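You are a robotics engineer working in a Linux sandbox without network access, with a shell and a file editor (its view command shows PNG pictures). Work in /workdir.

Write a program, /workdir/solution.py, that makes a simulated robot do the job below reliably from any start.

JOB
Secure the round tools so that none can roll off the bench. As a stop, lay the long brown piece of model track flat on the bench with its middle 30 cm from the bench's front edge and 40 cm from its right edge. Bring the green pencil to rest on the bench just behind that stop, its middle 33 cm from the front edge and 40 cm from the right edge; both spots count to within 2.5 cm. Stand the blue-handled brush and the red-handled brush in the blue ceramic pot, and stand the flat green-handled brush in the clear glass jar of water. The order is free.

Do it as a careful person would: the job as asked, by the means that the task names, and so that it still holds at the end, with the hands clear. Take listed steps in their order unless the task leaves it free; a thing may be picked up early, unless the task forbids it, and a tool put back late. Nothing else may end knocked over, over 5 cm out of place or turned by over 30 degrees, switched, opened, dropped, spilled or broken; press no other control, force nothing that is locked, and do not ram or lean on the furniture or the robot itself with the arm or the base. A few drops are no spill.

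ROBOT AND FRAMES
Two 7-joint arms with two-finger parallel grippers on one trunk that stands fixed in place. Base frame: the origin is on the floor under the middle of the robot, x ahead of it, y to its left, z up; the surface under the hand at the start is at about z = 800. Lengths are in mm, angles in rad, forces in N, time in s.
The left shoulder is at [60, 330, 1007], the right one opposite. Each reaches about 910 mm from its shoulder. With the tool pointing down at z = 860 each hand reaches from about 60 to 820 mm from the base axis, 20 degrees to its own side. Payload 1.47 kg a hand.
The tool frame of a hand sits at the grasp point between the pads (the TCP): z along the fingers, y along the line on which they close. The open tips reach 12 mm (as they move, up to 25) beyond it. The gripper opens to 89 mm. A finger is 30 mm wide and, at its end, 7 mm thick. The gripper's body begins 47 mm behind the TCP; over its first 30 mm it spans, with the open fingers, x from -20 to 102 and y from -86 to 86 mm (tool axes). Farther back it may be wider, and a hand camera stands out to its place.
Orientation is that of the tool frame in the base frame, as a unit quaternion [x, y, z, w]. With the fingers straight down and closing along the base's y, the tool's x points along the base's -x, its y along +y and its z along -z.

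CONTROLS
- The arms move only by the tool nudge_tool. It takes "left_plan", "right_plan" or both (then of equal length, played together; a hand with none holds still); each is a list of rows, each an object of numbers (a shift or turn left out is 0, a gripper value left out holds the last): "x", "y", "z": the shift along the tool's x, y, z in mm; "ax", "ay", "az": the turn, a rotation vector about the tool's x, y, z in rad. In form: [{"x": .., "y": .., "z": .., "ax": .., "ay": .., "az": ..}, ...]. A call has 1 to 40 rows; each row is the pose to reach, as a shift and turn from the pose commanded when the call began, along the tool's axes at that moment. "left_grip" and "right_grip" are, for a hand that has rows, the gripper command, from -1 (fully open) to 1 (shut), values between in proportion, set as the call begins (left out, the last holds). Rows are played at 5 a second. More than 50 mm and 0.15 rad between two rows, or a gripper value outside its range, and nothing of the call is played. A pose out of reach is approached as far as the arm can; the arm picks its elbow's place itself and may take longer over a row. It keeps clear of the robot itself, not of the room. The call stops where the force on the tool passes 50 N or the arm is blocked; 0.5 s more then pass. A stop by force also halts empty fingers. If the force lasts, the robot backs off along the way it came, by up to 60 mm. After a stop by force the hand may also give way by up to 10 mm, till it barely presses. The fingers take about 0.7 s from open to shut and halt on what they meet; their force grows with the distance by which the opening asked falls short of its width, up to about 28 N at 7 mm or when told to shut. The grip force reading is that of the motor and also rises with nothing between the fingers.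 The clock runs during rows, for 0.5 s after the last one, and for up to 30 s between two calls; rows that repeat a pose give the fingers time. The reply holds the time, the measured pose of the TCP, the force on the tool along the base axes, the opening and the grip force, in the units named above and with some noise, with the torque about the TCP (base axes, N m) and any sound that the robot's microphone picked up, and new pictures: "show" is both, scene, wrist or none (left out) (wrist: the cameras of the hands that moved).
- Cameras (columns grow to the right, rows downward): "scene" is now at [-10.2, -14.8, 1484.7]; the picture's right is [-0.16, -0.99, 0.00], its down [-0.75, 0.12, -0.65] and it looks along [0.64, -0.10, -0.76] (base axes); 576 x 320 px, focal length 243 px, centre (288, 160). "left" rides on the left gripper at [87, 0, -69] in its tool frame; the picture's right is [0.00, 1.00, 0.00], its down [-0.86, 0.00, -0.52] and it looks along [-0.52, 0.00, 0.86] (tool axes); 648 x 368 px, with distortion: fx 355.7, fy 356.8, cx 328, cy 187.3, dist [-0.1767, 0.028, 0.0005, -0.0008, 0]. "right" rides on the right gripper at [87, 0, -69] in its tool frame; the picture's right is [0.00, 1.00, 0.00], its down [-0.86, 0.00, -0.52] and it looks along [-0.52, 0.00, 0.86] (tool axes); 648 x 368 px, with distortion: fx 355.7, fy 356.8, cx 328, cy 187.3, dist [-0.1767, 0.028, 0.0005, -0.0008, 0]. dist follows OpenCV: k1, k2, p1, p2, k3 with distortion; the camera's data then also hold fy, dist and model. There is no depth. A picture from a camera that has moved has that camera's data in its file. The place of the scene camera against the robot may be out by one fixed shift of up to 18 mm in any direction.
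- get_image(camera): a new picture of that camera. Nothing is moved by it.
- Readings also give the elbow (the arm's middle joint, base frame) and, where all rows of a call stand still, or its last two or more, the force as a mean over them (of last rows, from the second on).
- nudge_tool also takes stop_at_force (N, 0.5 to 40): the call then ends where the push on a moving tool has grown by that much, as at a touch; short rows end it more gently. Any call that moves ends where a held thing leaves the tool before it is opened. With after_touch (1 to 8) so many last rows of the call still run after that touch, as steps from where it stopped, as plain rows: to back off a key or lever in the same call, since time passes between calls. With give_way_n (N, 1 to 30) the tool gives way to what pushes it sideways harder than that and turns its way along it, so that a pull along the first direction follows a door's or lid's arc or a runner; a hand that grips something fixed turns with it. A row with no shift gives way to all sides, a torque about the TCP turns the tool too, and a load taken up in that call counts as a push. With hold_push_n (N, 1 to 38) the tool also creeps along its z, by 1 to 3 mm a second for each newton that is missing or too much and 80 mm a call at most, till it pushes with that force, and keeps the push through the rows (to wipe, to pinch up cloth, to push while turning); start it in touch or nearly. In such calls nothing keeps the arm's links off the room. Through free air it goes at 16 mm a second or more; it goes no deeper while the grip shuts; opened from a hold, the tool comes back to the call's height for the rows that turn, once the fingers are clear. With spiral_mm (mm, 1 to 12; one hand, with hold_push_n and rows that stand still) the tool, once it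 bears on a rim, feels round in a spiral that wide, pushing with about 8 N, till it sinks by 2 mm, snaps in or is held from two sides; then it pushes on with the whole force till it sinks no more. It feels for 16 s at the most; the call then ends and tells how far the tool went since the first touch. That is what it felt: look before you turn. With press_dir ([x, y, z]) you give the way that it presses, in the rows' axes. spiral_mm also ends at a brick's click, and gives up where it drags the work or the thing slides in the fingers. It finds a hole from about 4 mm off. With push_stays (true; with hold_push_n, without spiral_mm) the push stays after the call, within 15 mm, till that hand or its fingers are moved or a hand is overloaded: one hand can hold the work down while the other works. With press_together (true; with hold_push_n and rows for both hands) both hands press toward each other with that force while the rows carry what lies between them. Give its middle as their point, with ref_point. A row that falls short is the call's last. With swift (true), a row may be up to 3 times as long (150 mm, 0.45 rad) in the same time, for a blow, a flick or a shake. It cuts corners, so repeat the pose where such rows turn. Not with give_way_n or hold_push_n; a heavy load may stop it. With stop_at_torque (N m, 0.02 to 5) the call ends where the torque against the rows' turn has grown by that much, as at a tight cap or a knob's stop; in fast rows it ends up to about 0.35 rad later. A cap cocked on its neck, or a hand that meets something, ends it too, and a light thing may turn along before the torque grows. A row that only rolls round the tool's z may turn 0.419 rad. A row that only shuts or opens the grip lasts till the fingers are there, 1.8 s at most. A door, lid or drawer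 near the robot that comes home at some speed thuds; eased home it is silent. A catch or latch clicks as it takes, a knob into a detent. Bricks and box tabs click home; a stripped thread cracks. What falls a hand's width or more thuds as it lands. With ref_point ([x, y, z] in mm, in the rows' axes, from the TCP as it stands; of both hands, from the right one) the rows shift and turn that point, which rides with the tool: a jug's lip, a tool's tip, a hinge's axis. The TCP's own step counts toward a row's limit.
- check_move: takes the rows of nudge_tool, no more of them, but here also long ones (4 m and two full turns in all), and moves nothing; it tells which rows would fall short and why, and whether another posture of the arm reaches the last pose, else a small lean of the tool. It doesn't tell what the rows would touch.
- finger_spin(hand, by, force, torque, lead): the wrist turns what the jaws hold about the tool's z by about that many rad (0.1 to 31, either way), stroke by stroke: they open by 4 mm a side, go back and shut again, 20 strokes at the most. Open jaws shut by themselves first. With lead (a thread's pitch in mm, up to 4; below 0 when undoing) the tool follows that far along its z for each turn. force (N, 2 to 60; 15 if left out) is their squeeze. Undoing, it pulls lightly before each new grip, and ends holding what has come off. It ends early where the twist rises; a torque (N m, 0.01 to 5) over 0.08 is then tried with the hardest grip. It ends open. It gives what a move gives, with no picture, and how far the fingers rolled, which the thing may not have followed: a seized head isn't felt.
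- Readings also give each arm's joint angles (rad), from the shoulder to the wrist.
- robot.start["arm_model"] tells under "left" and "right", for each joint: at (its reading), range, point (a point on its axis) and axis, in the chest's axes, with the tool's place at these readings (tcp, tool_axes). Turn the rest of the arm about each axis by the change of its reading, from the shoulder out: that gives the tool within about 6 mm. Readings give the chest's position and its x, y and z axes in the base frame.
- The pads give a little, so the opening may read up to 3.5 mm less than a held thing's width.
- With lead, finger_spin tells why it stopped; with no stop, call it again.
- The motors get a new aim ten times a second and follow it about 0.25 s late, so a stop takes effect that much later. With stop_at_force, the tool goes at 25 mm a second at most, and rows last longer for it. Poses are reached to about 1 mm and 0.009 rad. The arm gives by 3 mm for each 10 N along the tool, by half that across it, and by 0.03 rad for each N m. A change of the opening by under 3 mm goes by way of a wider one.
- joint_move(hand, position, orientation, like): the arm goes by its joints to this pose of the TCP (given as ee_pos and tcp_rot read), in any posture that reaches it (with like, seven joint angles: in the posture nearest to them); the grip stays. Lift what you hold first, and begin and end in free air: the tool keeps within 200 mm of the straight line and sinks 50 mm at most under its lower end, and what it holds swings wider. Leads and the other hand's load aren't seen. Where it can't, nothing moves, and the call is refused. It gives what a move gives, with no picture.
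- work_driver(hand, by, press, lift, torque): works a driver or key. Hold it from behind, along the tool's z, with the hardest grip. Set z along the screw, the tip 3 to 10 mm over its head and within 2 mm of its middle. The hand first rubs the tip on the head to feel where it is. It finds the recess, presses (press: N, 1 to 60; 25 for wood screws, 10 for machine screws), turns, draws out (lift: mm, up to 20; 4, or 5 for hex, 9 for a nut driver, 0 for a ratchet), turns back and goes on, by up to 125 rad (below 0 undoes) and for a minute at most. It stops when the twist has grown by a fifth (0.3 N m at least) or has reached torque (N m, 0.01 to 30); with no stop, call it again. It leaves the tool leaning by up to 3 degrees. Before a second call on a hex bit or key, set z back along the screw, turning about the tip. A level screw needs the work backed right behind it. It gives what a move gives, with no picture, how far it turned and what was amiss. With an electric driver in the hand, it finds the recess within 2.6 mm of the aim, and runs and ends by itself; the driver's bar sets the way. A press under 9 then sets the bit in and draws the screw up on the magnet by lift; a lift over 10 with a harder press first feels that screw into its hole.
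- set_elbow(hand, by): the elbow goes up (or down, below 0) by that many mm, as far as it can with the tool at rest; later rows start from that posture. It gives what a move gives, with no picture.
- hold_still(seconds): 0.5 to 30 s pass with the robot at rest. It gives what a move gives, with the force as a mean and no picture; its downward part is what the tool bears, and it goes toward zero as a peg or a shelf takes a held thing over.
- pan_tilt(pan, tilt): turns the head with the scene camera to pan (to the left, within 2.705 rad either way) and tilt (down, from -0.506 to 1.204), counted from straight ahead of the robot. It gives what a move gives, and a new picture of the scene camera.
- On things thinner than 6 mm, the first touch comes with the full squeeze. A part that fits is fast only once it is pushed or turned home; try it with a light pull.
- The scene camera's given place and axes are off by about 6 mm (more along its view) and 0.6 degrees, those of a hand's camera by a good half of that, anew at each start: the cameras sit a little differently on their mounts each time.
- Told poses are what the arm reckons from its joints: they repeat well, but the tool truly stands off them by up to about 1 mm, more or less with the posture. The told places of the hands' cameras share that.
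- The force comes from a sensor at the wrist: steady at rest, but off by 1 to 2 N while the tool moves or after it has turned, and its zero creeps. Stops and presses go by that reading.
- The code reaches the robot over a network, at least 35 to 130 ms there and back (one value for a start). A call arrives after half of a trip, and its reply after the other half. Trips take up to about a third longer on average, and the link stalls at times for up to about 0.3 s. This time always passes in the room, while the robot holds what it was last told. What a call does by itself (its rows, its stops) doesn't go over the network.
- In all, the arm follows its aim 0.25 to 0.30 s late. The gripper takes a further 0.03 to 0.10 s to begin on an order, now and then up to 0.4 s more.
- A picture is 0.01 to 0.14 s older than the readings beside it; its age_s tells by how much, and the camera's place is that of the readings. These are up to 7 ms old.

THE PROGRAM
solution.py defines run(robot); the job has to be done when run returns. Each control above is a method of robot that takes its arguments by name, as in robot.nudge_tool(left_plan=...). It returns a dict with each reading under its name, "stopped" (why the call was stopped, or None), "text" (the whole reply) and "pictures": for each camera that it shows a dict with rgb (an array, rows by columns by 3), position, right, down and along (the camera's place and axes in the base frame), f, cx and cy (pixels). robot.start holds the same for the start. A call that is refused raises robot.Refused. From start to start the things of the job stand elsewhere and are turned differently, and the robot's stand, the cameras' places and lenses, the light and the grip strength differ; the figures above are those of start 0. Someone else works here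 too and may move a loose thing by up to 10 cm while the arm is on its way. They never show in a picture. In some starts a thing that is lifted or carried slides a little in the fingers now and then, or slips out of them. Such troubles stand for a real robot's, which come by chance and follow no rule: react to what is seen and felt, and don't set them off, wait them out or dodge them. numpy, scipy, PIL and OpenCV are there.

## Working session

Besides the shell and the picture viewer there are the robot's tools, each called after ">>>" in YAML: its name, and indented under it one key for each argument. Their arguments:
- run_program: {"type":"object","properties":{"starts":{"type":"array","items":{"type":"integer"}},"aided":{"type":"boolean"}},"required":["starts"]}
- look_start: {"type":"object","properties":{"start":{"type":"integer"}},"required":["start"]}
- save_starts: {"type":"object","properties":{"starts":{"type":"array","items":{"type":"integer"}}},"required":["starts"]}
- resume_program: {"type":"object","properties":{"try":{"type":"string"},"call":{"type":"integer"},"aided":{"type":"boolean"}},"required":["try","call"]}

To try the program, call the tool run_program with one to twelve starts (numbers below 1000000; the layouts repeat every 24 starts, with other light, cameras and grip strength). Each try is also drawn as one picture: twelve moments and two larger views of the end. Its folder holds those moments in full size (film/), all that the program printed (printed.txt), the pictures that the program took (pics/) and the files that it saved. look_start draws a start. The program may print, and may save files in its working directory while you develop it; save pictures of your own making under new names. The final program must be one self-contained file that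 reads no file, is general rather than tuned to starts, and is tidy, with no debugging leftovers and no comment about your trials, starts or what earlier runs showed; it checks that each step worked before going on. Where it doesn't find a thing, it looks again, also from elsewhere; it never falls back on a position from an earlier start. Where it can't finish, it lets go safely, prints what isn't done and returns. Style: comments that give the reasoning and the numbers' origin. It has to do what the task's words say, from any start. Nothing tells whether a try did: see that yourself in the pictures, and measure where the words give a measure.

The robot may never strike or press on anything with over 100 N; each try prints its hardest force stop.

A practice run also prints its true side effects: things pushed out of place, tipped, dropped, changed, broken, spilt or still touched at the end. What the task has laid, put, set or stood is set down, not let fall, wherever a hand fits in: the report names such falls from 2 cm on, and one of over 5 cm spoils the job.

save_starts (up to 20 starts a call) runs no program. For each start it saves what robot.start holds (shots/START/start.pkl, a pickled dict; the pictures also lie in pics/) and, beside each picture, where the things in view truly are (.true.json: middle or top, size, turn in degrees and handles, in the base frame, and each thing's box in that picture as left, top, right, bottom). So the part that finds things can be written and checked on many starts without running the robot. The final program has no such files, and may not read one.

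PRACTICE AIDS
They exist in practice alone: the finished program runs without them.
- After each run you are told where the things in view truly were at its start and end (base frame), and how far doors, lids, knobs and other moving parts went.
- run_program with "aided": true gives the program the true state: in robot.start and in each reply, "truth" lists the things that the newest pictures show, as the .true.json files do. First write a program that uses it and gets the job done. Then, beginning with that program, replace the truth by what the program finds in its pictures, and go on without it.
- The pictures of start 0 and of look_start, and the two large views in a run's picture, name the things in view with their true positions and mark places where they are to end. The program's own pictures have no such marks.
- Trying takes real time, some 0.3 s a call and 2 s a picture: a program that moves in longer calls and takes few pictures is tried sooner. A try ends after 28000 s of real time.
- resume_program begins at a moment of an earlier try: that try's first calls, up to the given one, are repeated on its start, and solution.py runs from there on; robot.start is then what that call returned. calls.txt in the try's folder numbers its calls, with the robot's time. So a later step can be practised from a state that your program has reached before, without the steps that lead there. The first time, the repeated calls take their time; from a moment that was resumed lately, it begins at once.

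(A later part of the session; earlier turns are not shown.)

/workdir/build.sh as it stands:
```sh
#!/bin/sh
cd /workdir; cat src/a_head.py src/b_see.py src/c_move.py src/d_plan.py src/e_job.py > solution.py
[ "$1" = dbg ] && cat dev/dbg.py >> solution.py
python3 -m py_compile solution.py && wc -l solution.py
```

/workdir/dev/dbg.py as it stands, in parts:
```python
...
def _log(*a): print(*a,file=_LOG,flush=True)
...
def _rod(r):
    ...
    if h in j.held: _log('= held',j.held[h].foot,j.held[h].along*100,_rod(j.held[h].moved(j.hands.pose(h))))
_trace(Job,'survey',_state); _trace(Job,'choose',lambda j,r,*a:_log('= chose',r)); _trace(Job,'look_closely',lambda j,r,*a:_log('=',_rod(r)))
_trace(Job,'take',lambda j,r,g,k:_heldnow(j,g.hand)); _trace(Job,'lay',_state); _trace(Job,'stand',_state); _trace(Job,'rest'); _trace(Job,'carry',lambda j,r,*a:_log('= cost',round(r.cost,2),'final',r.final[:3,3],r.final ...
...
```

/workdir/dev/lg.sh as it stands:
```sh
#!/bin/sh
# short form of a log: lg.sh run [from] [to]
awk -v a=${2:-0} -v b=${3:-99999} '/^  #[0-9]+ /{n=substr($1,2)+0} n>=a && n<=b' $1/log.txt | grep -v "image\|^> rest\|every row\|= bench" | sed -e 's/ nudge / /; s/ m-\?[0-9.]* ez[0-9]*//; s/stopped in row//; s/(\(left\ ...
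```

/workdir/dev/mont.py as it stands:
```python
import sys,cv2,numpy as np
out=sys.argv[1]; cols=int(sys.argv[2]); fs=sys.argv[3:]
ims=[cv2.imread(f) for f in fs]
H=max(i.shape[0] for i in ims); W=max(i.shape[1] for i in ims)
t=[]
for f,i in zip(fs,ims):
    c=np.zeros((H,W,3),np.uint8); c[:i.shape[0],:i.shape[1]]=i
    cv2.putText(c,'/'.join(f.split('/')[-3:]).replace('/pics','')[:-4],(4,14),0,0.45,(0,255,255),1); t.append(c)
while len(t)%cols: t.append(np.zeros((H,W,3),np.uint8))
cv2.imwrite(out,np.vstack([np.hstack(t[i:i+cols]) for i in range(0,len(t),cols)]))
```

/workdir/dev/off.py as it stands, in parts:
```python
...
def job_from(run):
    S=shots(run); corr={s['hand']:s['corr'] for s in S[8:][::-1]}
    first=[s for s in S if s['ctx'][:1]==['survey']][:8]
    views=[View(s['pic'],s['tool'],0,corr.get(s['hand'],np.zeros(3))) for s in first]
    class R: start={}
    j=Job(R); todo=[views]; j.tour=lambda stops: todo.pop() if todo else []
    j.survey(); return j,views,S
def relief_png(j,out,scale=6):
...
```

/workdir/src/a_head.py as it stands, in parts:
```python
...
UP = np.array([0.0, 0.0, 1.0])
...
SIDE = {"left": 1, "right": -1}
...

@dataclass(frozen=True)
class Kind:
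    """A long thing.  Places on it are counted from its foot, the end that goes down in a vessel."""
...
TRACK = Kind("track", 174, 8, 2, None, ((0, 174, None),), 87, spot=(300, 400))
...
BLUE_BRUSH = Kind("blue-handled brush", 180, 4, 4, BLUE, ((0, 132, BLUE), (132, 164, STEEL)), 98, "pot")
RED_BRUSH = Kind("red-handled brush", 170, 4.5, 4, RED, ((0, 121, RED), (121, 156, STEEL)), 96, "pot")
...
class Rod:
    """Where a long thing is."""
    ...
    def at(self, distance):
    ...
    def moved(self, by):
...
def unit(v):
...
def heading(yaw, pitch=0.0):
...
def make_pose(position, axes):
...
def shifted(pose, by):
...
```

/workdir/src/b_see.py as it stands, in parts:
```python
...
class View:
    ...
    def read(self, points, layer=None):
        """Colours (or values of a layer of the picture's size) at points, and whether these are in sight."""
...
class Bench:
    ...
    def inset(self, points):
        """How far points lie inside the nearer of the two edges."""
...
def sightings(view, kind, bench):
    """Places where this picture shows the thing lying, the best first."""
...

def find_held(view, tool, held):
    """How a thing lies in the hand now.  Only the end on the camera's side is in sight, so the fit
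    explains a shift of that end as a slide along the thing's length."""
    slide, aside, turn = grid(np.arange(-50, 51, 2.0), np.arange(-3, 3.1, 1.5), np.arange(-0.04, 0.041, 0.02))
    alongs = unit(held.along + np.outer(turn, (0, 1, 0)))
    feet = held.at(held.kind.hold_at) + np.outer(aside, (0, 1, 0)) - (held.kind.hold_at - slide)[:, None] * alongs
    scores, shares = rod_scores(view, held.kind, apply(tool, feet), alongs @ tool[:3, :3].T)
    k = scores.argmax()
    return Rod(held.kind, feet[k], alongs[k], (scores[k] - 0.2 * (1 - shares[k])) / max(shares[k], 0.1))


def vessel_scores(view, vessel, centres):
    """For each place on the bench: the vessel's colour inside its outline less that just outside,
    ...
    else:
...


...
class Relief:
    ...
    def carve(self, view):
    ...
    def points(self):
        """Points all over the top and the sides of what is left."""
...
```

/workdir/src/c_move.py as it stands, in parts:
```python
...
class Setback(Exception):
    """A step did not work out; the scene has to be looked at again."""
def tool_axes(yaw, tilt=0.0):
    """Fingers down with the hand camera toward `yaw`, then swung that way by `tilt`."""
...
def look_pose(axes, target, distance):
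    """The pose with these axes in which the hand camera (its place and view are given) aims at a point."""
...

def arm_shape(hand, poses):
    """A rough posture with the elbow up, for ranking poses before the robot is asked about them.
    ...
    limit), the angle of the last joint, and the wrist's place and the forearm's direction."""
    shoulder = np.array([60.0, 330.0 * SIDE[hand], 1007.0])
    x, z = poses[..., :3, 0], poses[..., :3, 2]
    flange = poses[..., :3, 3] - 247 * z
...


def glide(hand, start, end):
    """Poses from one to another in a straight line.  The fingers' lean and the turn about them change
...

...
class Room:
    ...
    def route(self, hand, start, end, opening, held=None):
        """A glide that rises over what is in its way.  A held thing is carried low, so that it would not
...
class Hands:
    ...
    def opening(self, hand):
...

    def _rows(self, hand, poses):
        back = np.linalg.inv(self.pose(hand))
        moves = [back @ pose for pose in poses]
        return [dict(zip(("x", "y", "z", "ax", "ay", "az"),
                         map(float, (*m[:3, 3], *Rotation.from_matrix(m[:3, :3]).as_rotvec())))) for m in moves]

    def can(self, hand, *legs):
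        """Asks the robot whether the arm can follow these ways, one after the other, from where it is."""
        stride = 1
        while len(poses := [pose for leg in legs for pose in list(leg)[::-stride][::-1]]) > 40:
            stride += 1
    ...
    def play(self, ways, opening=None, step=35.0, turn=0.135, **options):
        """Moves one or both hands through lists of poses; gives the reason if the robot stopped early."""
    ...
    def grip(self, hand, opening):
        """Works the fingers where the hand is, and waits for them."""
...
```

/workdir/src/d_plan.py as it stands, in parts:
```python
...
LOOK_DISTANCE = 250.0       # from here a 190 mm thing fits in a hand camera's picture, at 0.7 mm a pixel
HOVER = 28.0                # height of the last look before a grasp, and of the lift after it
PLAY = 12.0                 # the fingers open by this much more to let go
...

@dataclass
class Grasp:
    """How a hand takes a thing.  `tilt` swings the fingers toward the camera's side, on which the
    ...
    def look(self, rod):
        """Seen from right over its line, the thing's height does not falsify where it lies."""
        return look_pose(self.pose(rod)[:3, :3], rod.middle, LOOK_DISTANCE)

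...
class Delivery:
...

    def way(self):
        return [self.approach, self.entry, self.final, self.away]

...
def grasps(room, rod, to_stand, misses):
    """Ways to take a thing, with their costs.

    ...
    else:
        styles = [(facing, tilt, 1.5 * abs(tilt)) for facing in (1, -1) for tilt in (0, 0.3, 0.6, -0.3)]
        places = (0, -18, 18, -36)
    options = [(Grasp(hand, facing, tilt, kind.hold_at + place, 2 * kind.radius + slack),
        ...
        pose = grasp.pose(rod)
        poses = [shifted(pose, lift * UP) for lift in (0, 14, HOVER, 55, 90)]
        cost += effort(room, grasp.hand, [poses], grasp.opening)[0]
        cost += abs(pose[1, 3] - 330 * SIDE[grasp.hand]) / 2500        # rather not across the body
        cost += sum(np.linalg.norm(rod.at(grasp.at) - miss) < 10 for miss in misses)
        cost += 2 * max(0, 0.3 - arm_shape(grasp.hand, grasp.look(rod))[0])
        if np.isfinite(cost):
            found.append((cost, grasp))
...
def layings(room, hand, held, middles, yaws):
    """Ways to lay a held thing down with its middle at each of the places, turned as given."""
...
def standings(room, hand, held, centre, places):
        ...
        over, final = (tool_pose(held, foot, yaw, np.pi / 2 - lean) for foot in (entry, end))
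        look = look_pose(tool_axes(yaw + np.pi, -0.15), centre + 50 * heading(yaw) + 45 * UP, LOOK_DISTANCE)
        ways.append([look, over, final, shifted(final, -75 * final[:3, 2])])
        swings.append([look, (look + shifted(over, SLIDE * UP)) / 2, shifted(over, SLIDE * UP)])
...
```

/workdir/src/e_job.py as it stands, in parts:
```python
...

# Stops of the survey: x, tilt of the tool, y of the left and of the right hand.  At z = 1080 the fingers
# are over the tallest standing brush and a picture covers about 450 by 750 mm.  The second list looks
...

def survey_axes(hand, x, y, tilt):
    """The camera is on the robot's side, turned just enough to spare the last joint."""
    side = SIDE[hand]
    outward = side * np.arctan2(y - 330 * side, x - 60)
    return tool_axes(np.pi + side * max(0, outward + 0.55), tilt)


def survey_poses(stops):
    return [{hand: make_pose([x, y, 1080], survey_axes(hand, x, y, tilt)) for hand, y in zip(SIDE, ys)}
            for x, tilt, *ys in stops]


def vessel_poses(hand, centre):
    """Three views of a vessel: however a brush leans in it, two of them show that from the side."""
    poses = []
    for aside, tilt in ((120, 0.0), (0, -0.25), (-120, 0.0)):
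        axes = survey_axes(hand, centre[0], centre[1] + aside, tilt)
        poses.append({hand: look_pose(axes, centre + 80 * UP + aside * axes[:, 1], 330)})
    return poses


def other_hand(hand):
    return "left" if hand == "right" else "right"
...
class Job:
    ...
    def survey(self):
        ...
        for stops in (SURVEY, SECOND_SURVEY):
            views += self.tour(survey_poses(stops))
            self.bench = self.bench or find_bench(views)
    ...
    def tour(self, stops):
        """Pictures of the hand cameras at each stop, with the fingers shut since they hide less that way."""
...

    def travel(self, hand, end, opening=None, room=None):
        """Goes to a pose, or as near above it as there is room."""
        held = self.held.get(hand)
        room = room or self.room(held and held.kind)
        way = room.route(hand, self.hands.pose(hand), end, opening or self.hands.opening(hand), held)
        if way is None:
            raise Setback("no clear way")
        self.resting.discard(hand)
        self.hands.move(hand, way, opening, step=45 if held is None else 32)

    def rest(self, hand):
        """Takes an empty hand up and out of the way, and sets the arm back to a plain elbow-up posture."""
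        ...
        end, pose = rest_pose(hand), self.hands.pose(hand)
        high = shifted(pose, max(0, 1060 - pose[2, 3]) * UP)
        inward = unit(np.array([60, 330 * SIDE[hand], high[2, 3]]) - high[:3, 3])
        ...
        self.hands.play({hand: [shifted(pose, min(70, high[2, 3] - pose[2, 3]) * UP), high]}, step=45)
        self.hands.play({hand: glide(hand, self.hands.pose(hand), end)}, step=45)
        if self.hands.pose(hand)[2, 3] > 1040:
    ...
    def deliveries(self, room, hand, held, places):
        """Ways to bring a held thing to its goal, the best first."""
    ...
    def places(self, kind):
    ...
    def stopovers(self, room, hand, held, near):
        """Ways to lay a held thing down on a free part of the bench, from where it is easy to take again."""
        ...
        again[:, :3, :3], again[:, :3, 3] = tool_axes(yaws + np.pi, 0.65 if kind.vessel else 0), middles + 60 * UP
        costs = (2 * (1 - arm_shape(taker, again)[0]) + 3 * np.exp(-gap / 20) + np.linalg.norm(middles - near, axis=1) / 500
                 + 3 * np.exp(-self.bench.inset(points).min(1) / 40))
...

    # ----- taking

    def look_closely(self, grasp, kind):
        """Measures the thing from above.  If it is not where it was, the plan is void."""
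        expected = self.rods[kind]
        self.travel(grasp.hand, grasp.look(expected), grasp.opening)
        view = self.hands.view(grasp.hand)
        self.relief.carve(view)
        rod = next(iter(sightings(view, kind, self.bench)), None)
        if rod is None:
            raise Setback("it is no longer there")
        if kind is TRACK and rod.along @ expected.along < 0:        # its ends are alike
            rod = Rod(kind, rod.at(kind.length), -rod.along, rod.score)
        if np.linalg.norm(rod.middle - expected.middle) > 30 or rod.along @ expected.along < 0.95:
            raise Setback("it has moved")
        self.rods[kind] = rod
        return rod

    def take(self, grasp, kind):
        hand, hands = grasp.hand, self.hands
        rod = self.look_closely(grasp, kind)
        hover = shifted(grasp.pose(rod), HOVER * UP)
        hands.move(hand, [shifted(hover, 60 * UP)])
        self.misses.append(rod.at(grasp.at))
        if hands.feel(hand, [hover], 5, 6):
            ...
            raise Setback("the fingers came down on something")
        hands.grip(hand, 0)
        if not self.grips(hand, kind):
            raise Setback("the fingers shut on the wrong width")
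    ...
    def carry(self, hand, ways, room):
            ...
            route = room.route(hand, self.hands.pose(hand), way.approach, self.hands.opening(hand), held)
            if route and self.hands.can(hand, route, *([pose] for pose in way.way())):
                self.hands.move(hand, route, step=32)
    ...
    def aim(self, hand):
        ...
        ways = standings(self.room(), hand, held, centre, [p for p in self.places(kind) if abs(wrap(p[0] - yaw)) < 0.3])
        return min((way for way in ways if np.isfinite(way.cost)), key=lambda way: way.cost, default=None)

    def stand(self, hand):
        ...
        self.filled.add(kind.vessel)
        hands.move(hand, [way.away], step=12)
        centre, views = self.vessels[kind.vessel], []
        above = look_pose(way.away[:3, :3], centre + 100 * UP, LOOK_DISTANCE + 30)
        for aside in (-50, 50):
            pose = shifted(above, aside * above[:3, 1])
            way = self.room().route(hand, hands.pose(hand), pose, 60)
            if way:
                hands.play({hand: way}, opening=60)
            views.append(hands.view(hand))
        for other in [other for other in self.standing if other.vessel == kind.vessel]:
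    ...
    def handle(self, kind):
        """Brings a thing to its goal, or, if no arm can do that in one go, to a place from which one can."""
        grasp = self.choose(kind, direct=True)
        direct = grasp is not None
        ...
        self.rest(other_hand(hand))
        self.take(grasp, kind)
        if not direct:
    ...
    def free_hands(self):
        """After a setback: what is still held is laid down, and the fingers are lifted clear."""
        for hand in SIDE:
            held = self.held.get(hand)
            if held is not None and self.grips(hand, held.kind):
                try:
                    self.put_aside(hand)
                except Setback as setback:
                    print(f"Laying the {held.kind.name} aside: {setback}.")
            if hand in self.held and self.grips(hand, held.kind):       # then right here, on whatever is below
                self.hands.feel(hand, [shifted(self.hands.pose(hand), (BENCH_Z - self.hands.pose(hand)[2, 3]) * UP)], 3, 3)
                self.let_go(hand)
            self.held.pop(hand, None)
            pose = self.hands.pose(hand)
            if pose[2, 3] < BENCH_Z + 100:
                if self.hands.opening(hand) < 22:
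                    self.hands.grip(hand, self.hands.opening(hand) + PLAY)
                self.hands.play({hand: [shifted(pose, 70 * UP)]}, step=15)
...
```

```bash
cd /workdir && cat > /tmp/t.py <<'E'
import sys; sys.path.insert(0,'/workdir/dev')
from off import *
def yaw(p): return np.degrees(np.arctan2(p[1,0],p[0,0]))
for run,kind in (('009_start1',RED_BRUSH),('009_start2',RED_BRUSH),('009_start3',BLUE_BRUSH)):
    j,views,S=job_from(run); relief_png(j,f'/tmp/{run}.png',5)
    room=j.room(kind); rod=j.rods[kind]
    print(run,rod.middle,np.degrees(rod.yaw))
    for direct in (True,False):
      for c,g in sorted(grasps(room,rod,direct,[]),key=lambda o:o[0])[:5]:
        pose=g.pose(rod); held=rod.moved(np.linalg.inv(pose))
        print(' ',direct,round(c,2),g,'ease,q7',np.array(arm_shape(g.hand,pose)[:2]))
        ways=j.deliveries(room,g.hand,held,j.places(kind)) if direct else j.stopovers(room,g.hand,held,rod.middle)
        for w in ways[:3]:
            gl=glide(g.hand,pose,w.approach); e,q=arm_shape(g.hand,gl)[:2]
            print('      ',round(w.cost,2),w.final[:3,3].round(),round(yaw(w.final)),'q7',q[::3].round(1),'ease',e.min().round(2))
E
python3 /tmp/t.py; python3 dev/mont.py /tmp/a.png 1 /tmp/009_start1.png /tmp/009_start2.png
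```

```text
009_start1 [ 706.79 -122.78  804.  ] -84.3026505187961
  False 1.45 Grasp(hand='right', facing=1, tilt=0.3, at=60, opening=33.0) ease,q7 [ 0.93 -1.41]
       0.54 [ 560. -209.  828.] 0 q7 [-1.4 -1.1 -0.7 -0.3  0.1  0.5] ease 0.93
       0.7 [ 606. -225.  828.] -30 q7 [-1.4 -1.  -0.7 -0.3  0.1  0.5  0.9  1.3] ease 0.93
       0.73 [ 610. -209.  828.] 0 q7 [-1.4 -1.1 -0.7 -0.4  0.   0.4] ease 0.93
  False 1.45 Grasp(hand='right', facing=-1, tilt=-0.3, at=60, opening=33.0) ease,q7 [0.93 1.73]
       0.54 [ 560. -209.  828.] 180 q7 [ 1.7  1.4  1.1  0.7  0.4  0.1 -0.2 -0.5 -0.9 -1.2 -1.5 -1.8 -2.1 -2.4] ease 0.93
       0.7 [ 606. -225.  828.] 150 q7 [ 1.7  1.4  1.1  0.8  0.5  0.2 -0.1 -0.4 -0.7 -1.  -1.3 -1.5 -1.8] ease 0.93
       0.73 [ 610. -209.  828.] 180 q7 [ 1.7  1.4  1.1  0.7  0.4  0.1 -0.3 -0.6 -0.9 -1.2 -1.5 -1.8 -2.1 -2.4] ease 0.93
  False 1.62 Grasp(hand='right', facing=-1, tilt=0, at=60, opening=33.0) ease,q7 [0.64 1.95]
       0.56 [ 553. -209.  825.] 180 q7 [ 1.9  1.6  1.2  0.8  0.4  0.1 -0.3 -0.7 -1.1 -1.5 -1.9 -2.2 -2.6] ease 0.64
       0.79 [ 550. -221.  825.] 150 q7 [ 1.9  1.6  1.2  0.8  0.4  0.1 -0.3 -0.7 -1.1 -1.5 -1.9] ease 0.64
       0.82 [ 603. -209.  825.] 180 q7 [ 1.9  1.6  1.2  0.8  0.4  0.  -0.4 -0.7 -1.1 -1.5 -1.9 -2.3 -2.7] ease 0.64
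  False 2.12 Grasp(hand='right', facing=1, tilt=0, at=60, opening=33.0) ease,q7 [ 0.64 -1.19]
       0.55 [ 553. -209.  825.] 0 q7 [-1.2 -0.8 -0.4 -0.   0.4] ease 0.64
       0.77 [ 603. -209.  825.] 0 q7 [-1.2 -0.8 -0.4 -0.   0.3] ease 0.64
       0.79 [ 550. -221.  825.] -30 q7 [-1.2 -0.8 -0.4 -0.   0.4  0.8] ease 0.64
  False 3.87 Grasp(hand='right', facing=-1, tilt=0.3, at=60, opening=33.0) ease,q7 [0.24 2.07]
       0.87 [ 546. -209.  828.] 180 q7 [ 2.1  1.7  1.4  1.   0.6  0.3 -0.1 -0.5 -0.9 -1.2 -1.6 -2.  -2.4 -2.8] ease 0.24
       1.28 [ 496. -208.  828.] 180 q7 [ 2.1  1.7  1.4  1.   0.7  0.3 -0.1 -0.5 -0.8 -1.2 -1.6 -2.  -2.3 -2.7] ease 0.24
       1.29 [ 493. -217.  828.] 150 q7 [ 2.1  1.7  1.4  1.   0.7  0.3 -0.  -0.4 -0.8 -1.2 -1.6 -1.9 -2.3] ease 0.24
009_start2 [ 753.01 -121.04  804.  ] -83.90901191380568
  False 3.93 Grasp(hand='right', facing=-1, tilt=-0.3, at=60, opening=33.0) ease,q7 [0.03 1.71]
       0.7 [ 656. -222.  828.] 150 q7 [ 1.7  1.4  1.1  0.8  0.5  0.1 -0.2 -0.5 -0.7 -1.  -1.3 -1.6 -1.9] ease 0.03
       0.75 [ 606. -222.  828.] 150 q7 [ 1.7  1.4  1.1  0.8  0.5  0.2 -0.1 -0.4 -0.7 -1.  -1.3 -1.5 -1.8] ease 0.03
       0.83 [ 610. -206.  828.] 180 q7 [ 1.7  1.4  1.   0.7  0.4  0.  -0.3 -0.6 -0.9 -1.2 -1.5 -1.8 -2.1 -2.4] ease 0.03
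  False 4.25 Grasp(hand='right', facing=1, tilt=0.3, at=60, opening=33.0) ease,q7 [ 0.03 -1.43]
       0.7 [ 656. -222.  828.] -30 q7 [-1.4 -1.1 -0.8 -0.4 -0.   0.3  0.7  1.1] ease 0.03
       0.75 [ 606. -222.  828.] -30 q7 [-1.4 -1.1 -0.7 -0.4  0.   0.4  0.8  1.2] ease 0.03
       0.83 [ 610. -206.  828.] 0 q7 [-1.4 -1.1 -0.8 -0.4  0.   0.4] ease 0.03
009_start3 [ 456.65 -289.6   804.  ] 105.43167975897447
  True 0.05 Grasp(hand='right', facing=1, tilt=0.65, at=98, opening=32) ease,q7 [1.   2.48]
  True 0.24 Grasp(hand='right', facing=1, tilt=0.5, at=98, opening=32) ease,q7 [1.   2.36]
  True 0.47 Grasp(hand='left', facing=1, tilt=0.5, at=98, opening=32) ease,q7 [ 0.95 -0.41]
       0.53 [353. 406. 903.] -60 q7 [-0.4 -0.4 -0.4 -0.4 -0.4 -0.5 -0.6 -0.7 -0.8] ease 0.95
       0.53 [353. 405. 903.] 90 q7 [-0.4 -0.1  0.2  0.4  0.7  0.9  1.1  1.2  1.4] ease 0.86
       0.53 [353. 405. 903.] -15 q7 [-0.4 -0.3 -0.2 -0.2 -0.1 -0.1 -0.1 -0.1 -0.2] ease 0.94
  True 0.58 Grasp(hand='left', facing=1, tilt=0.65, at=98, opening=32) ease,q7 [ 0.44 -0.74]
       0.48 [351. 405. 907.] 15 q7 [-0.7 -0.6 -0.3 -0.2  0.   0.1  0.2  0.2  0.3] ease 0.44
       0.48 [352. 403. 907.] 60 q7 [-0.7 -0.5 -0.2  0.1  0.3  0.5  0.7  0.8  0.9] ease 0.44
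       0.48 [351. 406. 907.] -30 q7 [-0.7 -0.6 -0.5 -0.4 -0.3 -0.3 -0.3 -0.3 -0.4] ease 0.44
  True 1.19 Grasp(hand='right', facing=1, tilt=0.3, at=106, opening=32) ease,q7 [1.   2.16]
  False 0.12 Grasp(hand='right', facing=-1, tilt=0, at=98, opening=32) ease,q7 [ 1.   -1.38]
       0.27 [ 471. -209.  825.] 180 q7 [-1.4 -1.7 -2.  -2.3] ease 1.0
       0.3 [ 472. -205.  825.] 150 q7 [-1.4 -1.7 -2. ] ease 1.0
       0.38 [ 521. -210.  825.] 180 q7 [-1.4 -1.7 -2.  -2.4] ease 0.98
  False 0.48 Grasp(hand='right', facing=-1, tilt=-0.3, at=98, opening=32) ease,q7 [ 1. -1.]
       0.27 [ 478. -209.  828.] 180 q7 [-1.  -1.3 -1.6 -1.9 -2.1] ease 1.0
       0.3 [ 478. -209.  828.] 150 q7 [-1.  -1.2 -1.5] ease 1.0
       0.38 [ 528. -210.  828.] 180 q7 [-1.  -1.3 -1.6 -1.9 -2.2] ease 1.0
  False 0.96 Grasp(hand='right', facing=1, tilt=0.6, at=98, opening=32) ease,q7 [1.   2.44]
       0.3 [ 470. -205.  829.] -30 q7 [2.4 2.3 2.1 2. ] ease 1.0
       0.36 [ 469. -209.  829.] 0 q7 [ 2.4  2.2  2.   1.9  1.7 -1.4] ease 0.79
       0.39 [ 519. -210.  829.] 0 q7 [ 2.4  2.2  2.   1.8  1.7 -1.5] ease 0.86
  False 0.99 Grasp(hand='right', facing=1, tilt=0.3, at=116, opening=32) ease,q7 [1.   2.18]
       0.27 [ 460. -209.  828.] 0 q7 [2.2 1.9 1.6 1.3 1. ] ease 0.97
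       0.3 [ 462. -200.  828.] -30 q7 [2.2 1.9 1.7] ease 1.0
       0.38 [ 510. -210.  828.] 0 q7 [2.2 1.9 1.6 1.3 1. ] ease 1.0
  False 1.04 Grasp(hand='left', facing=-1, tilt=-0.3, at=98, opening=32) ease,q7 [0.44 2.85]
       0.27 [ 478. -209.  828.] 180 q7 [ 2.9  2.5  2.2  1.9  1.5  1.2  0.8  0.5  0.2 -0.2 -0.5 -0.9 -1.2 -1.5 -1.9] ease 0.44
       0.3 [ 478. -209.  828.] 150 q7 [ 2.9  2.5  2.1  1.8  1.4  1.1  0.7  0.4  0.  -0.3 -0.7 -1.  -1.4 -1.7 -2.1 -2.5] ease 0.44
       0.41 [ 528. -210.  828.] 180 q7 [ 2.9  2.5  2.2  1.8  1.5  1.1  0.8  0.5  0.1 -0.2 -0.6 -0.9 -1.3 -1.6 -2. ] ease 0.44
```

View /tmp/a.png

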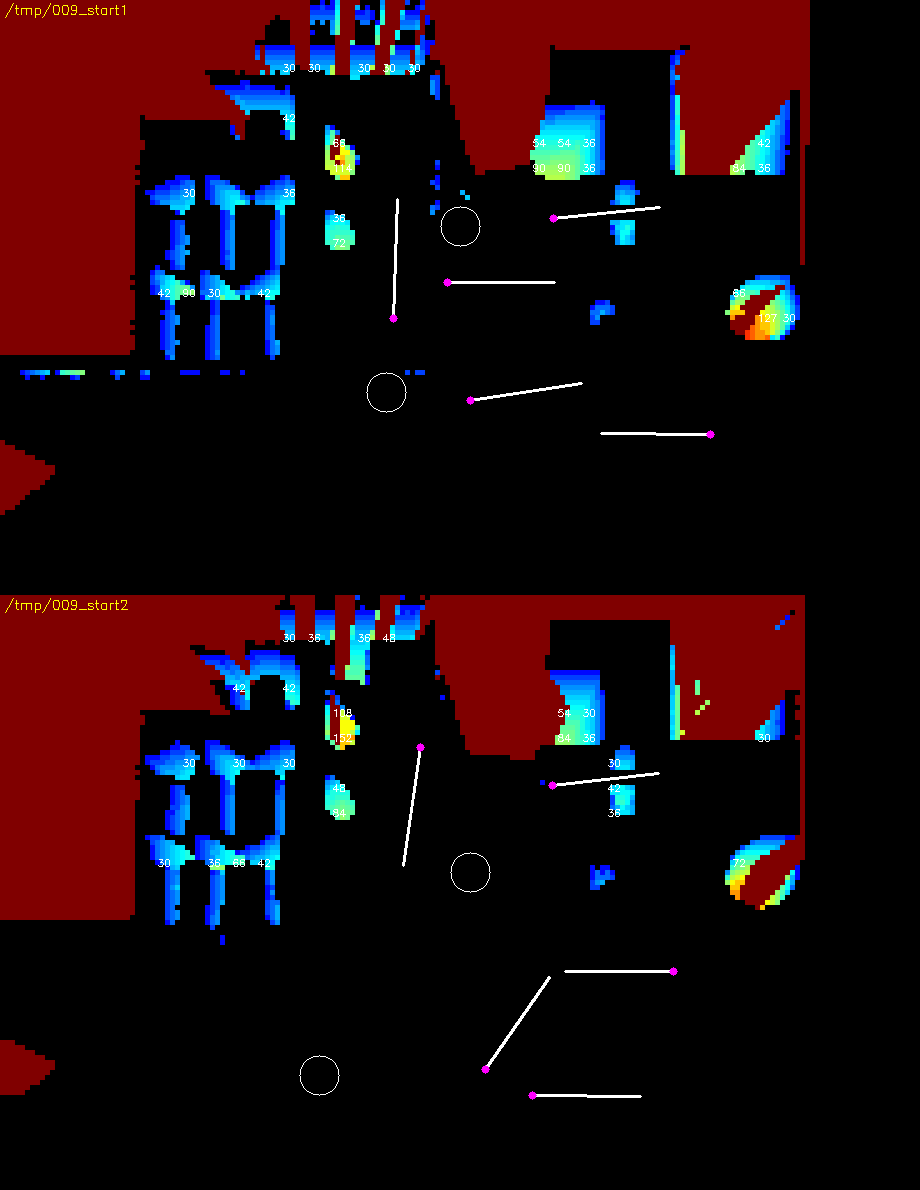

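```bash
cd /workdir && dev/lg.sh runs/009_start2 41 47; grep "= pencil" runs/009_start2/log.txt | head -5; python3 dev/sh.py runs/009_start2 /tmp/a.png 2 42 45
```

```text
  #41 left n11 t76.6 p[245.1, -132.9, 950.1] w32.0 F[-0.2, 0.0, -0.1] q[ 0.2  0.2  1.1  2.  -0.2  1.1 -0.2] 
= pencil mid[253.  -85.5 804. ] yaw-89 pitch0 s0.85 ERR[2.  2.5 0. ] true yaw-90.0 tilt0
  #43 left n2 t78.7 p[253.0, -85.7, 913.3] w32.0 F[-0.3, -0.1, 0.0] q[ 0.1  0.1  1.1  2.2 -0.1  0.9 -0.4] 
  #44 left n13 t82.7 p[253.5, -85.2, 852.1] w32.0 F[0.2, 0.1, 0.0] q[ 0.2  0.2  1.   2.2 -0.3  0.8 -0.2] 
! SETBACK in take it is not between the fingers
! SETBACK in handle it is not between the fingers
> free_hands 
  #46 left n5 t84.7 p[254.1, -85.1, 922.6] w32.0 F[0.0, 0.0, 0.1] q[ 0.1  0.   1.   2.2 -0.   1.  -0.4] 
  #47 left n4 t86.1 p[253.8, -84.9, 1059.7] w32.0 F[0.4, 0.1, -0.6] q[ 0.  -0.2  1.   1.9  0.1  1.4 -0.5] 
= pencil mid[246.7 -90.  804. ] yaw-90 pitch0 s0.96 ERR[-4.3 -2.   0. ] true yaw-90.0 tilt0 
= pencil mid[246.7 -90.  804. ] yaw-90 pitch0 s0.96 ERR[-4.3 -2.   0. ] true yaw-90.0 tilt0 
= pencil mid[253.  -85.5 804. ] yaw-89 pitch0 s0.85 ERR[2.  2.5 0. ] true yaw-90.0 tilt0
= pencil mid[309.1 -56.5 804. ] yaw-94 pitch0 s0.96 ERR[-0.9  1.5  0. ] true yaw-95.0 tilt54 
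= pencil mid[309.5 -61.  804. ] yaw-96 pitch0 s0.97 ERR[-0.5 -3.   0. ] true yaw-95.0 tilt54
[42, 45]
```

View /tmp/a.png

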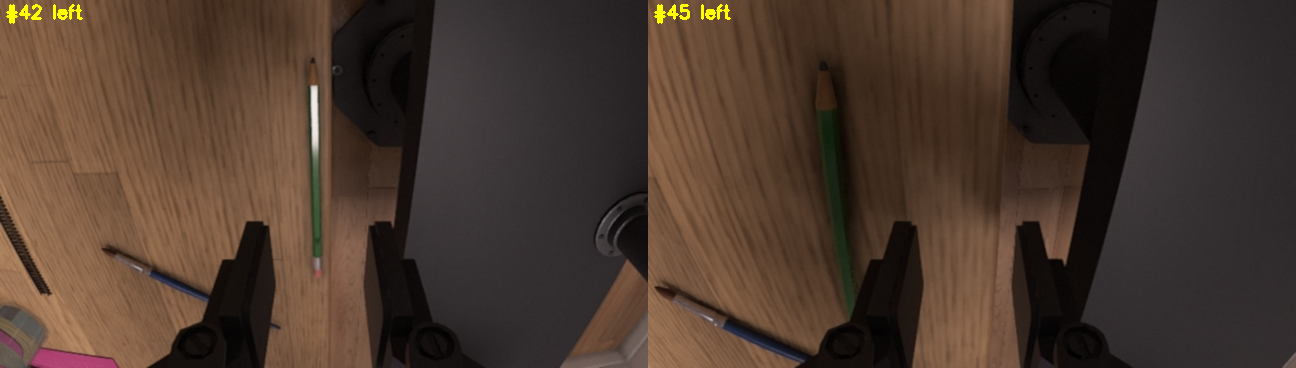

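```bash
cd /workdir && python3 - <<'E'
p='src/b_see.py'; s=open(p).read()
a=s.index('def find_held('); b=s.index('def vessel_scores(')
s=s[:a]+s[b:]
open(p,'w').write(s)

p='src/c_move.py'; s=open(p).read()
a=s.index('    def _rows('); b=s.index('    def can(')
s=s[:a]+'''    def _rows(self, hand, poses):
        back, rows, last = np.linalg.inv(self.pose(hand)), [], np.zeros(3)
        for move in (back @ pose for pose in poses):
            # Past half a turn the rotation vector must not flip, or the row would mean the other way round.
            turn = Rotation.from_matrix(move[:3, :3]).as_rotvec()
            last = min(turn, turn - 2 * np.pi * unit(turn), key=lambda v: np.linalg.norm(v - last))
            rows.append(dict(zip(("x", "y", "z", "ax", "ay", "az"), map(float, (*move[:3, 3], *last)))))
        return rows

'''+s[b:]
s=s.replace('''def arm_shape(hand, poses):''','''def shoulder_of(hand):
    return np.array([60.0, 330.0 * SIDE[hand], 1007.0])


def arm_shape(hand, poses):''')
s=s.replace("    shoulder = np.array([60.0, 330.0 * SIDE[hand], 1007.0])\n    x, z","    shoulder = shoulder_of(hand)\n    x, z")
s=s.replace('''def glide(hand, start, end):''','''def drawn_in(hand, pose):
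    """The pose, moved toward the shoulder by up to 100 mm if the arm would have to stretch for it."""
    inward = unit((shoulder_of(hand) - pose[:3, 3]) * (1, 1, 0))
    poses = np.array([shifted(pose, distance * inward) for distance in range(0, 101, 10)])
    stretched = np.linalg.norm(arm_shape(hand, poses)[2] - shoulder_of(hand), axis=-1) > 610
    return poses[min(stretched.sum(), len(poses) - 1)]


def glide(hand, start, end):''')
open(p,'w').write(s)

p='src/d_plan.py'; s=open(p).read()
s=s.replace("return look_pose(self.pose(rod)[:3, :3], rod.middle, LOOK_DISTANCE)","return drawn_in(self.hand, look_pose(self.pose(rod)[:3, :3], rod.middle, LOOK_DISTANCE))")
s=s.replace("for tilt in (0, 0.3, 0.6, -0.3)]\n        places = (0, -18, 18, -36)","for tilt in (0, 0.3, 0.6, -0.3, -0.6)]\n        places = (0, -18, 18, -36, -50)")
s=s.replace("for lift in (0, 14, HOVER, 55, 90)]","for lift in (0, 14, HOVER, 55)]")
s=s.replace("abs(pose[1, 3] - 330 * SIDE[grasp.hand]) / 2500 ","abs(pose[1, 3] - shoulder_of(grasp.hand)[1]) / 1200")
s=s.replace('''        cost += 2 * max(0, 0.3 - arm_shape(grasp.hand, grasp.look(rod))[0])
''','')
s=s.replace("ways.append([look, over, final, shifted(final, -75 * final[:3, 2])])","ways.append([look, over, final, shifted(final, -45 * final[:3, 2])])")
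s=s.replace("look = look_pose(tool_axes(yaw + np.pi, -0.15), centre + 50 * heading(yaw) + 45 * UP, LOOK_DISTANCE)","look = drawn_in(hand, look_pose(tool_axes(yaw + np.pi, -0.15), centre + 50 * heading(yaw) + 45 * UP, LOOK_DISTANCE))")
open(p,'w').write(s)

p='src/e_job.py'; s=open(p).read()
a=s.index('# Stops of the survey'); b=s.index('def vessel_poses(')
s=s[:a]+'''def survey_axes(hand, x, y, tilt):
    """The camera is on the robot's side, turned just enough to spare the last joint."""
    side = SIDE[hand]
    outward = side * np.arctan2(y - 330 * side, x - 60)
    return tool_axes(np.pi + side * max(0, outward + 0.55), tilt)


def survey_poses(*stops):
    """A stop is x, the tool's tilt and the y of the left and of the right hand.  At z = 1080 the fingers
    are over the tallest standing brush, and a picture covers about 450 by 750 mm."""
    return [{hand: make_pose([x, y, 1080], survey_axes(hand, x, y, tilt)) for hand, y in zip(SIDE, ys)}
            for x, tilt, *ys in stops]


# The survey ends far out, looking inward from both sides, to see behind what stands at the back.
# The second one looks from other places, for when something was not found.
SURVEY = survey_poses((300, 0.35, 130, -330), (300, 0.35, 400, -60), (520, 0.15, 400, -60), (520, 0.15, 130, -330))
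SURVEY += [{hand: make_pose([650, 250 * side, 1080], tool_axes(1.8 * side)) for hand, side in SIDE.items()}]
SECOND_SURVEY = survey_poses((600, 0.0, 250, -200), (400, 0.3, 20, -450), (430, 0.3, 250, -200), (250, 0.45, 560, 60))


'''+s[b:]
s=s.replace("views += self.tour(survey_poses(stops))","views += self.tour(stops)")
s=s.replace('''        self.hands.move(hand, way, opening, step=45 if held is None else 32)
''','''        stopped = self.hands.play({hand: way}, opening, step=45)
        if stopped:
            raise Setback(stopped)
''')
s=s.replace('''    def travel(self, hand, end, opening=None, room=None):
        """Goes to a pose, or as near above it as there is room."""
        held = self.held.get(hand)
        room = room or self.room(held and held.kind)
        way = room.route(hand, self.hands.pose(hand), end, opening or self.hands.opening(hand), held)
''','''    def travel(self, hand, end, opening):
        """Takes an empty hand to a pose to look from, or as near to it as room and reach allow."""
        way = self.room().route(hand, self.hands.pose(hand), end, opening)
''')
a=s.index('        high = shifted(pose, max(0, 1060'); b=s.index('        self.hands.play({hand: glide(hand, self.hands.pose(hand), end)}')
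s=s[:a]+'''        rise = max(0, 1060 - pose[2, 3])
        self.hands.play({hand: [shifted(pose, min(50, rise) * UP), drawn_in(hand, shifted(pose, rise * UP))]}, step=45)
'''+s[b:]
a=s.index('        costs = (2 * (1 - arm_shape(taker'); b=s.index('    # ----- taking')
s=s[:a]+'''        inset = self.bench.inset(points).min(1)
        costs = (2 * (1 - arm_shape(taker, again)[0]) + 3 * np.exp(-gap / 20) + 3 * np.exp(-inset / 40)
                 + (np.linalg.norm(middles - near, axis=1) + np.linalg.norm(middles - target, axis=1)) / 800)
        costs[(gap < 25) | (inset < 40)] = np.inf
        ways = []
        for yaw in np.unique(yaws):         # one for each turn, so that the choice is not all alike
            best = [k for k in np.argsort(costs) if yaws[k] == yaw][:12]
            options = layings(room, hand, held, middles[best], yaws[best])
            for way, k in zip(options, best):
                way.cost += costs[k]
            ways.append(min(options, key=lambda way: way.cost))
        return sorted((way for way in ways if np.isfinite(way.cost)), key=lambda way: way.cost)

    def choose(self, kind, direct):
        """The best grasp from which the arm can go on to the goal, or else to a stopover."""
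        rod, room = self.rods[kind], self.room(kind)
        places = self.places(kind) if direct else None
        plans, legs = [], {}
        for cost, grasp in grasps(room, rod, direct and bool(kind.vessel), self.misses)[:8]:
            hand, pose = grasp.hand, grasp.pose(rod)
            held = rod.moved(np.linalg.inv(pose))
            ways = self.deliveries(room, hand, held, places) if direct else self.stopovers(room, hand, held, rod.middle)
            plans += [(cost + way.cost + 0.01 * len(glide(hand, pose, way.approach)) + 0.15 * rank, grasp, held, way)
                      for rank, way in enumerate(ways[:8])]
        for _, grasp, held, way in sorted(plans, key=lambda plan: plan[0])[:40]:
            hand, pose = grasp.hand, grasp.pose(rod)
            if grasp not in legs:
                there = room.route(hand, self.hands.pose(hand), grasp.look(rod), grasp.opening)
                down = [[shifted(pose, lift * UP)] for lift in (55, 0)]
                legs[grasp] = [there, *down] if there and self.hands.can(hand, there, *down) else None
            onward = legs[grasp] and room.route(hand, shifted(pose, HOVER * UP), way.approach, 2 * kind.radius, held)
            if onward and self.hands.can(hand, *legs[grasp], onward, *way.legs()):
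                return grasp
        return None

'''+s[b:]
a=s.index('    def look_closely('); b=s.index('        self.misses.append(')
s=s[:a]+'''    def look_closely(self, grasp, kind):
        """Measures the thing from above; tells whether it lies as the grasp was planned for."""
        expected = self.rods[kind]
        self.travel(grasp.hand, grasp.look(expected), grasp.opening)
        view = self.hands.view(grasp.hand)
        self.relief.carve(view)
        rod = next(iter(sightings(view, kind, self.bench)), None)
        if rod is None or rod.score < 0.6:
            raise Setback("it is no longer there")
        if kind is TRACK and rod.along @ expected.along < 0:        # its ends are alike
            rod = Rod(kind, rod.at(kind.length), -rod.along, rod.score)
        self.rods[kind] = rod
        return np.linalg.norm(rod.points() - expected.points(), axis=1).max() < 12

    def take(self, grasp, kind):
        hand, hands, rod = grasp.hand, self.hands, self.rods[kind]
        hover = shifted(grasp.pose(rod), HOVER * UP)
        hands.move(hand, [shifted(hover, 27 * UP)], step=25)
'''+s[b:]
s=s.replace('''        hands.grip(hand, 0)
        if not self.grips''','''        if self.bench.inset(rod.at(grasp.at)) < grasp.opening / 2 + 8:      # lest a finger catch on the edge
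            hands.move(hand, [shifted(hands.pose(hand), 1.5 * UP)])
        hands.grip(hand, 0)
        if not self.grips''')
s=s.replace("*([pose] for pose in way.way())","*way.legs()")
s=s.replace('''        return min((way for way in ways if np.isfinite(way.cost)), key=lambda way: way.cost, default=None)
''','''        ways = sorted((way for way in ways if np.isfinite(way.cost)), key=lambda way: way.cost)
        return next((way for way in ways if self.hands.can(hand, *way.legs()[1:])), None)
''')
s=s.replace('''        hands.move(hand, [way.away], step=12)
''','''        hands.play({hand: [way.away]}, step=10)
''')
s=s.replace('''            pose = shifted(above, aside * above[:3, 1])
            way = self.room().route(hand, hands.pose(hand), pose, 60)
            if way:
                hands.play({hand: way}, opening=60)
''','''            self.travel(hand, drawn_in(hand, shifted(above, aside * above[:3, 1])), 2 * kind.radius + PLAY)
''')
a=s.index('        grasp = self.choose(kind, direct=True)'); b=s.index('        self.take(grasp, kind)')
s=s[:a]+'''        for hand in SIDE:
            self.rest(hand)
        for _ in range(4):
            grasp = self.choose(kind, direct=True)
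            direct = grasp is not None
            grasp = grasp or self.choose(kind, direct=False)
            if grasp is None:
                raise Setback("no grasp can be reached")
            hand = grasp.hand
            self.rest(other_hand(hand))
            if self.look_closely(grasp, kind):
                break
        else:
            raise Setback("the looks at it do not agree")
'''+s[b:]
open(p,'w').write(s)
p='src/d_plan.py'; s=open(p).read()
s=s.replace('''    def way(self):
        return [self.approach, self.entry, self.final, self.away]''','''    def legs(self):
        return [[self.approach], [self.entry], [self.final], [self.away]]''')
s=s.replace("@dataclass\nclass Grasp:","@dataclass(frozen=True)\nclass Grasp:")
s=s.replace('''    """Ways to take a thing, with their costs.''','''    """Ways to take a thing, with their costs, the best first.''')
open(p,'w').write(s)
p='dev/dbg.py'; s=open(p).read()
s=s.replace("lambda j,r,*a:_log('=',_rod(r)))","lambda j,r,g,k:_log('=',r,_rod(j.rods[k])))")
open(p,'w').write(s)
E
sed -i "s/\[:8\]\n//; s/s\['ctx'\]\[:1\]==\['survey'\]\]\[:8\]/s['ctx'][:1]==['survey']][:10]/; s/S\[8:\]/S[10:]/" dev/off.py; ./build.sh dbg
```

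```text
1414 solution.py
```

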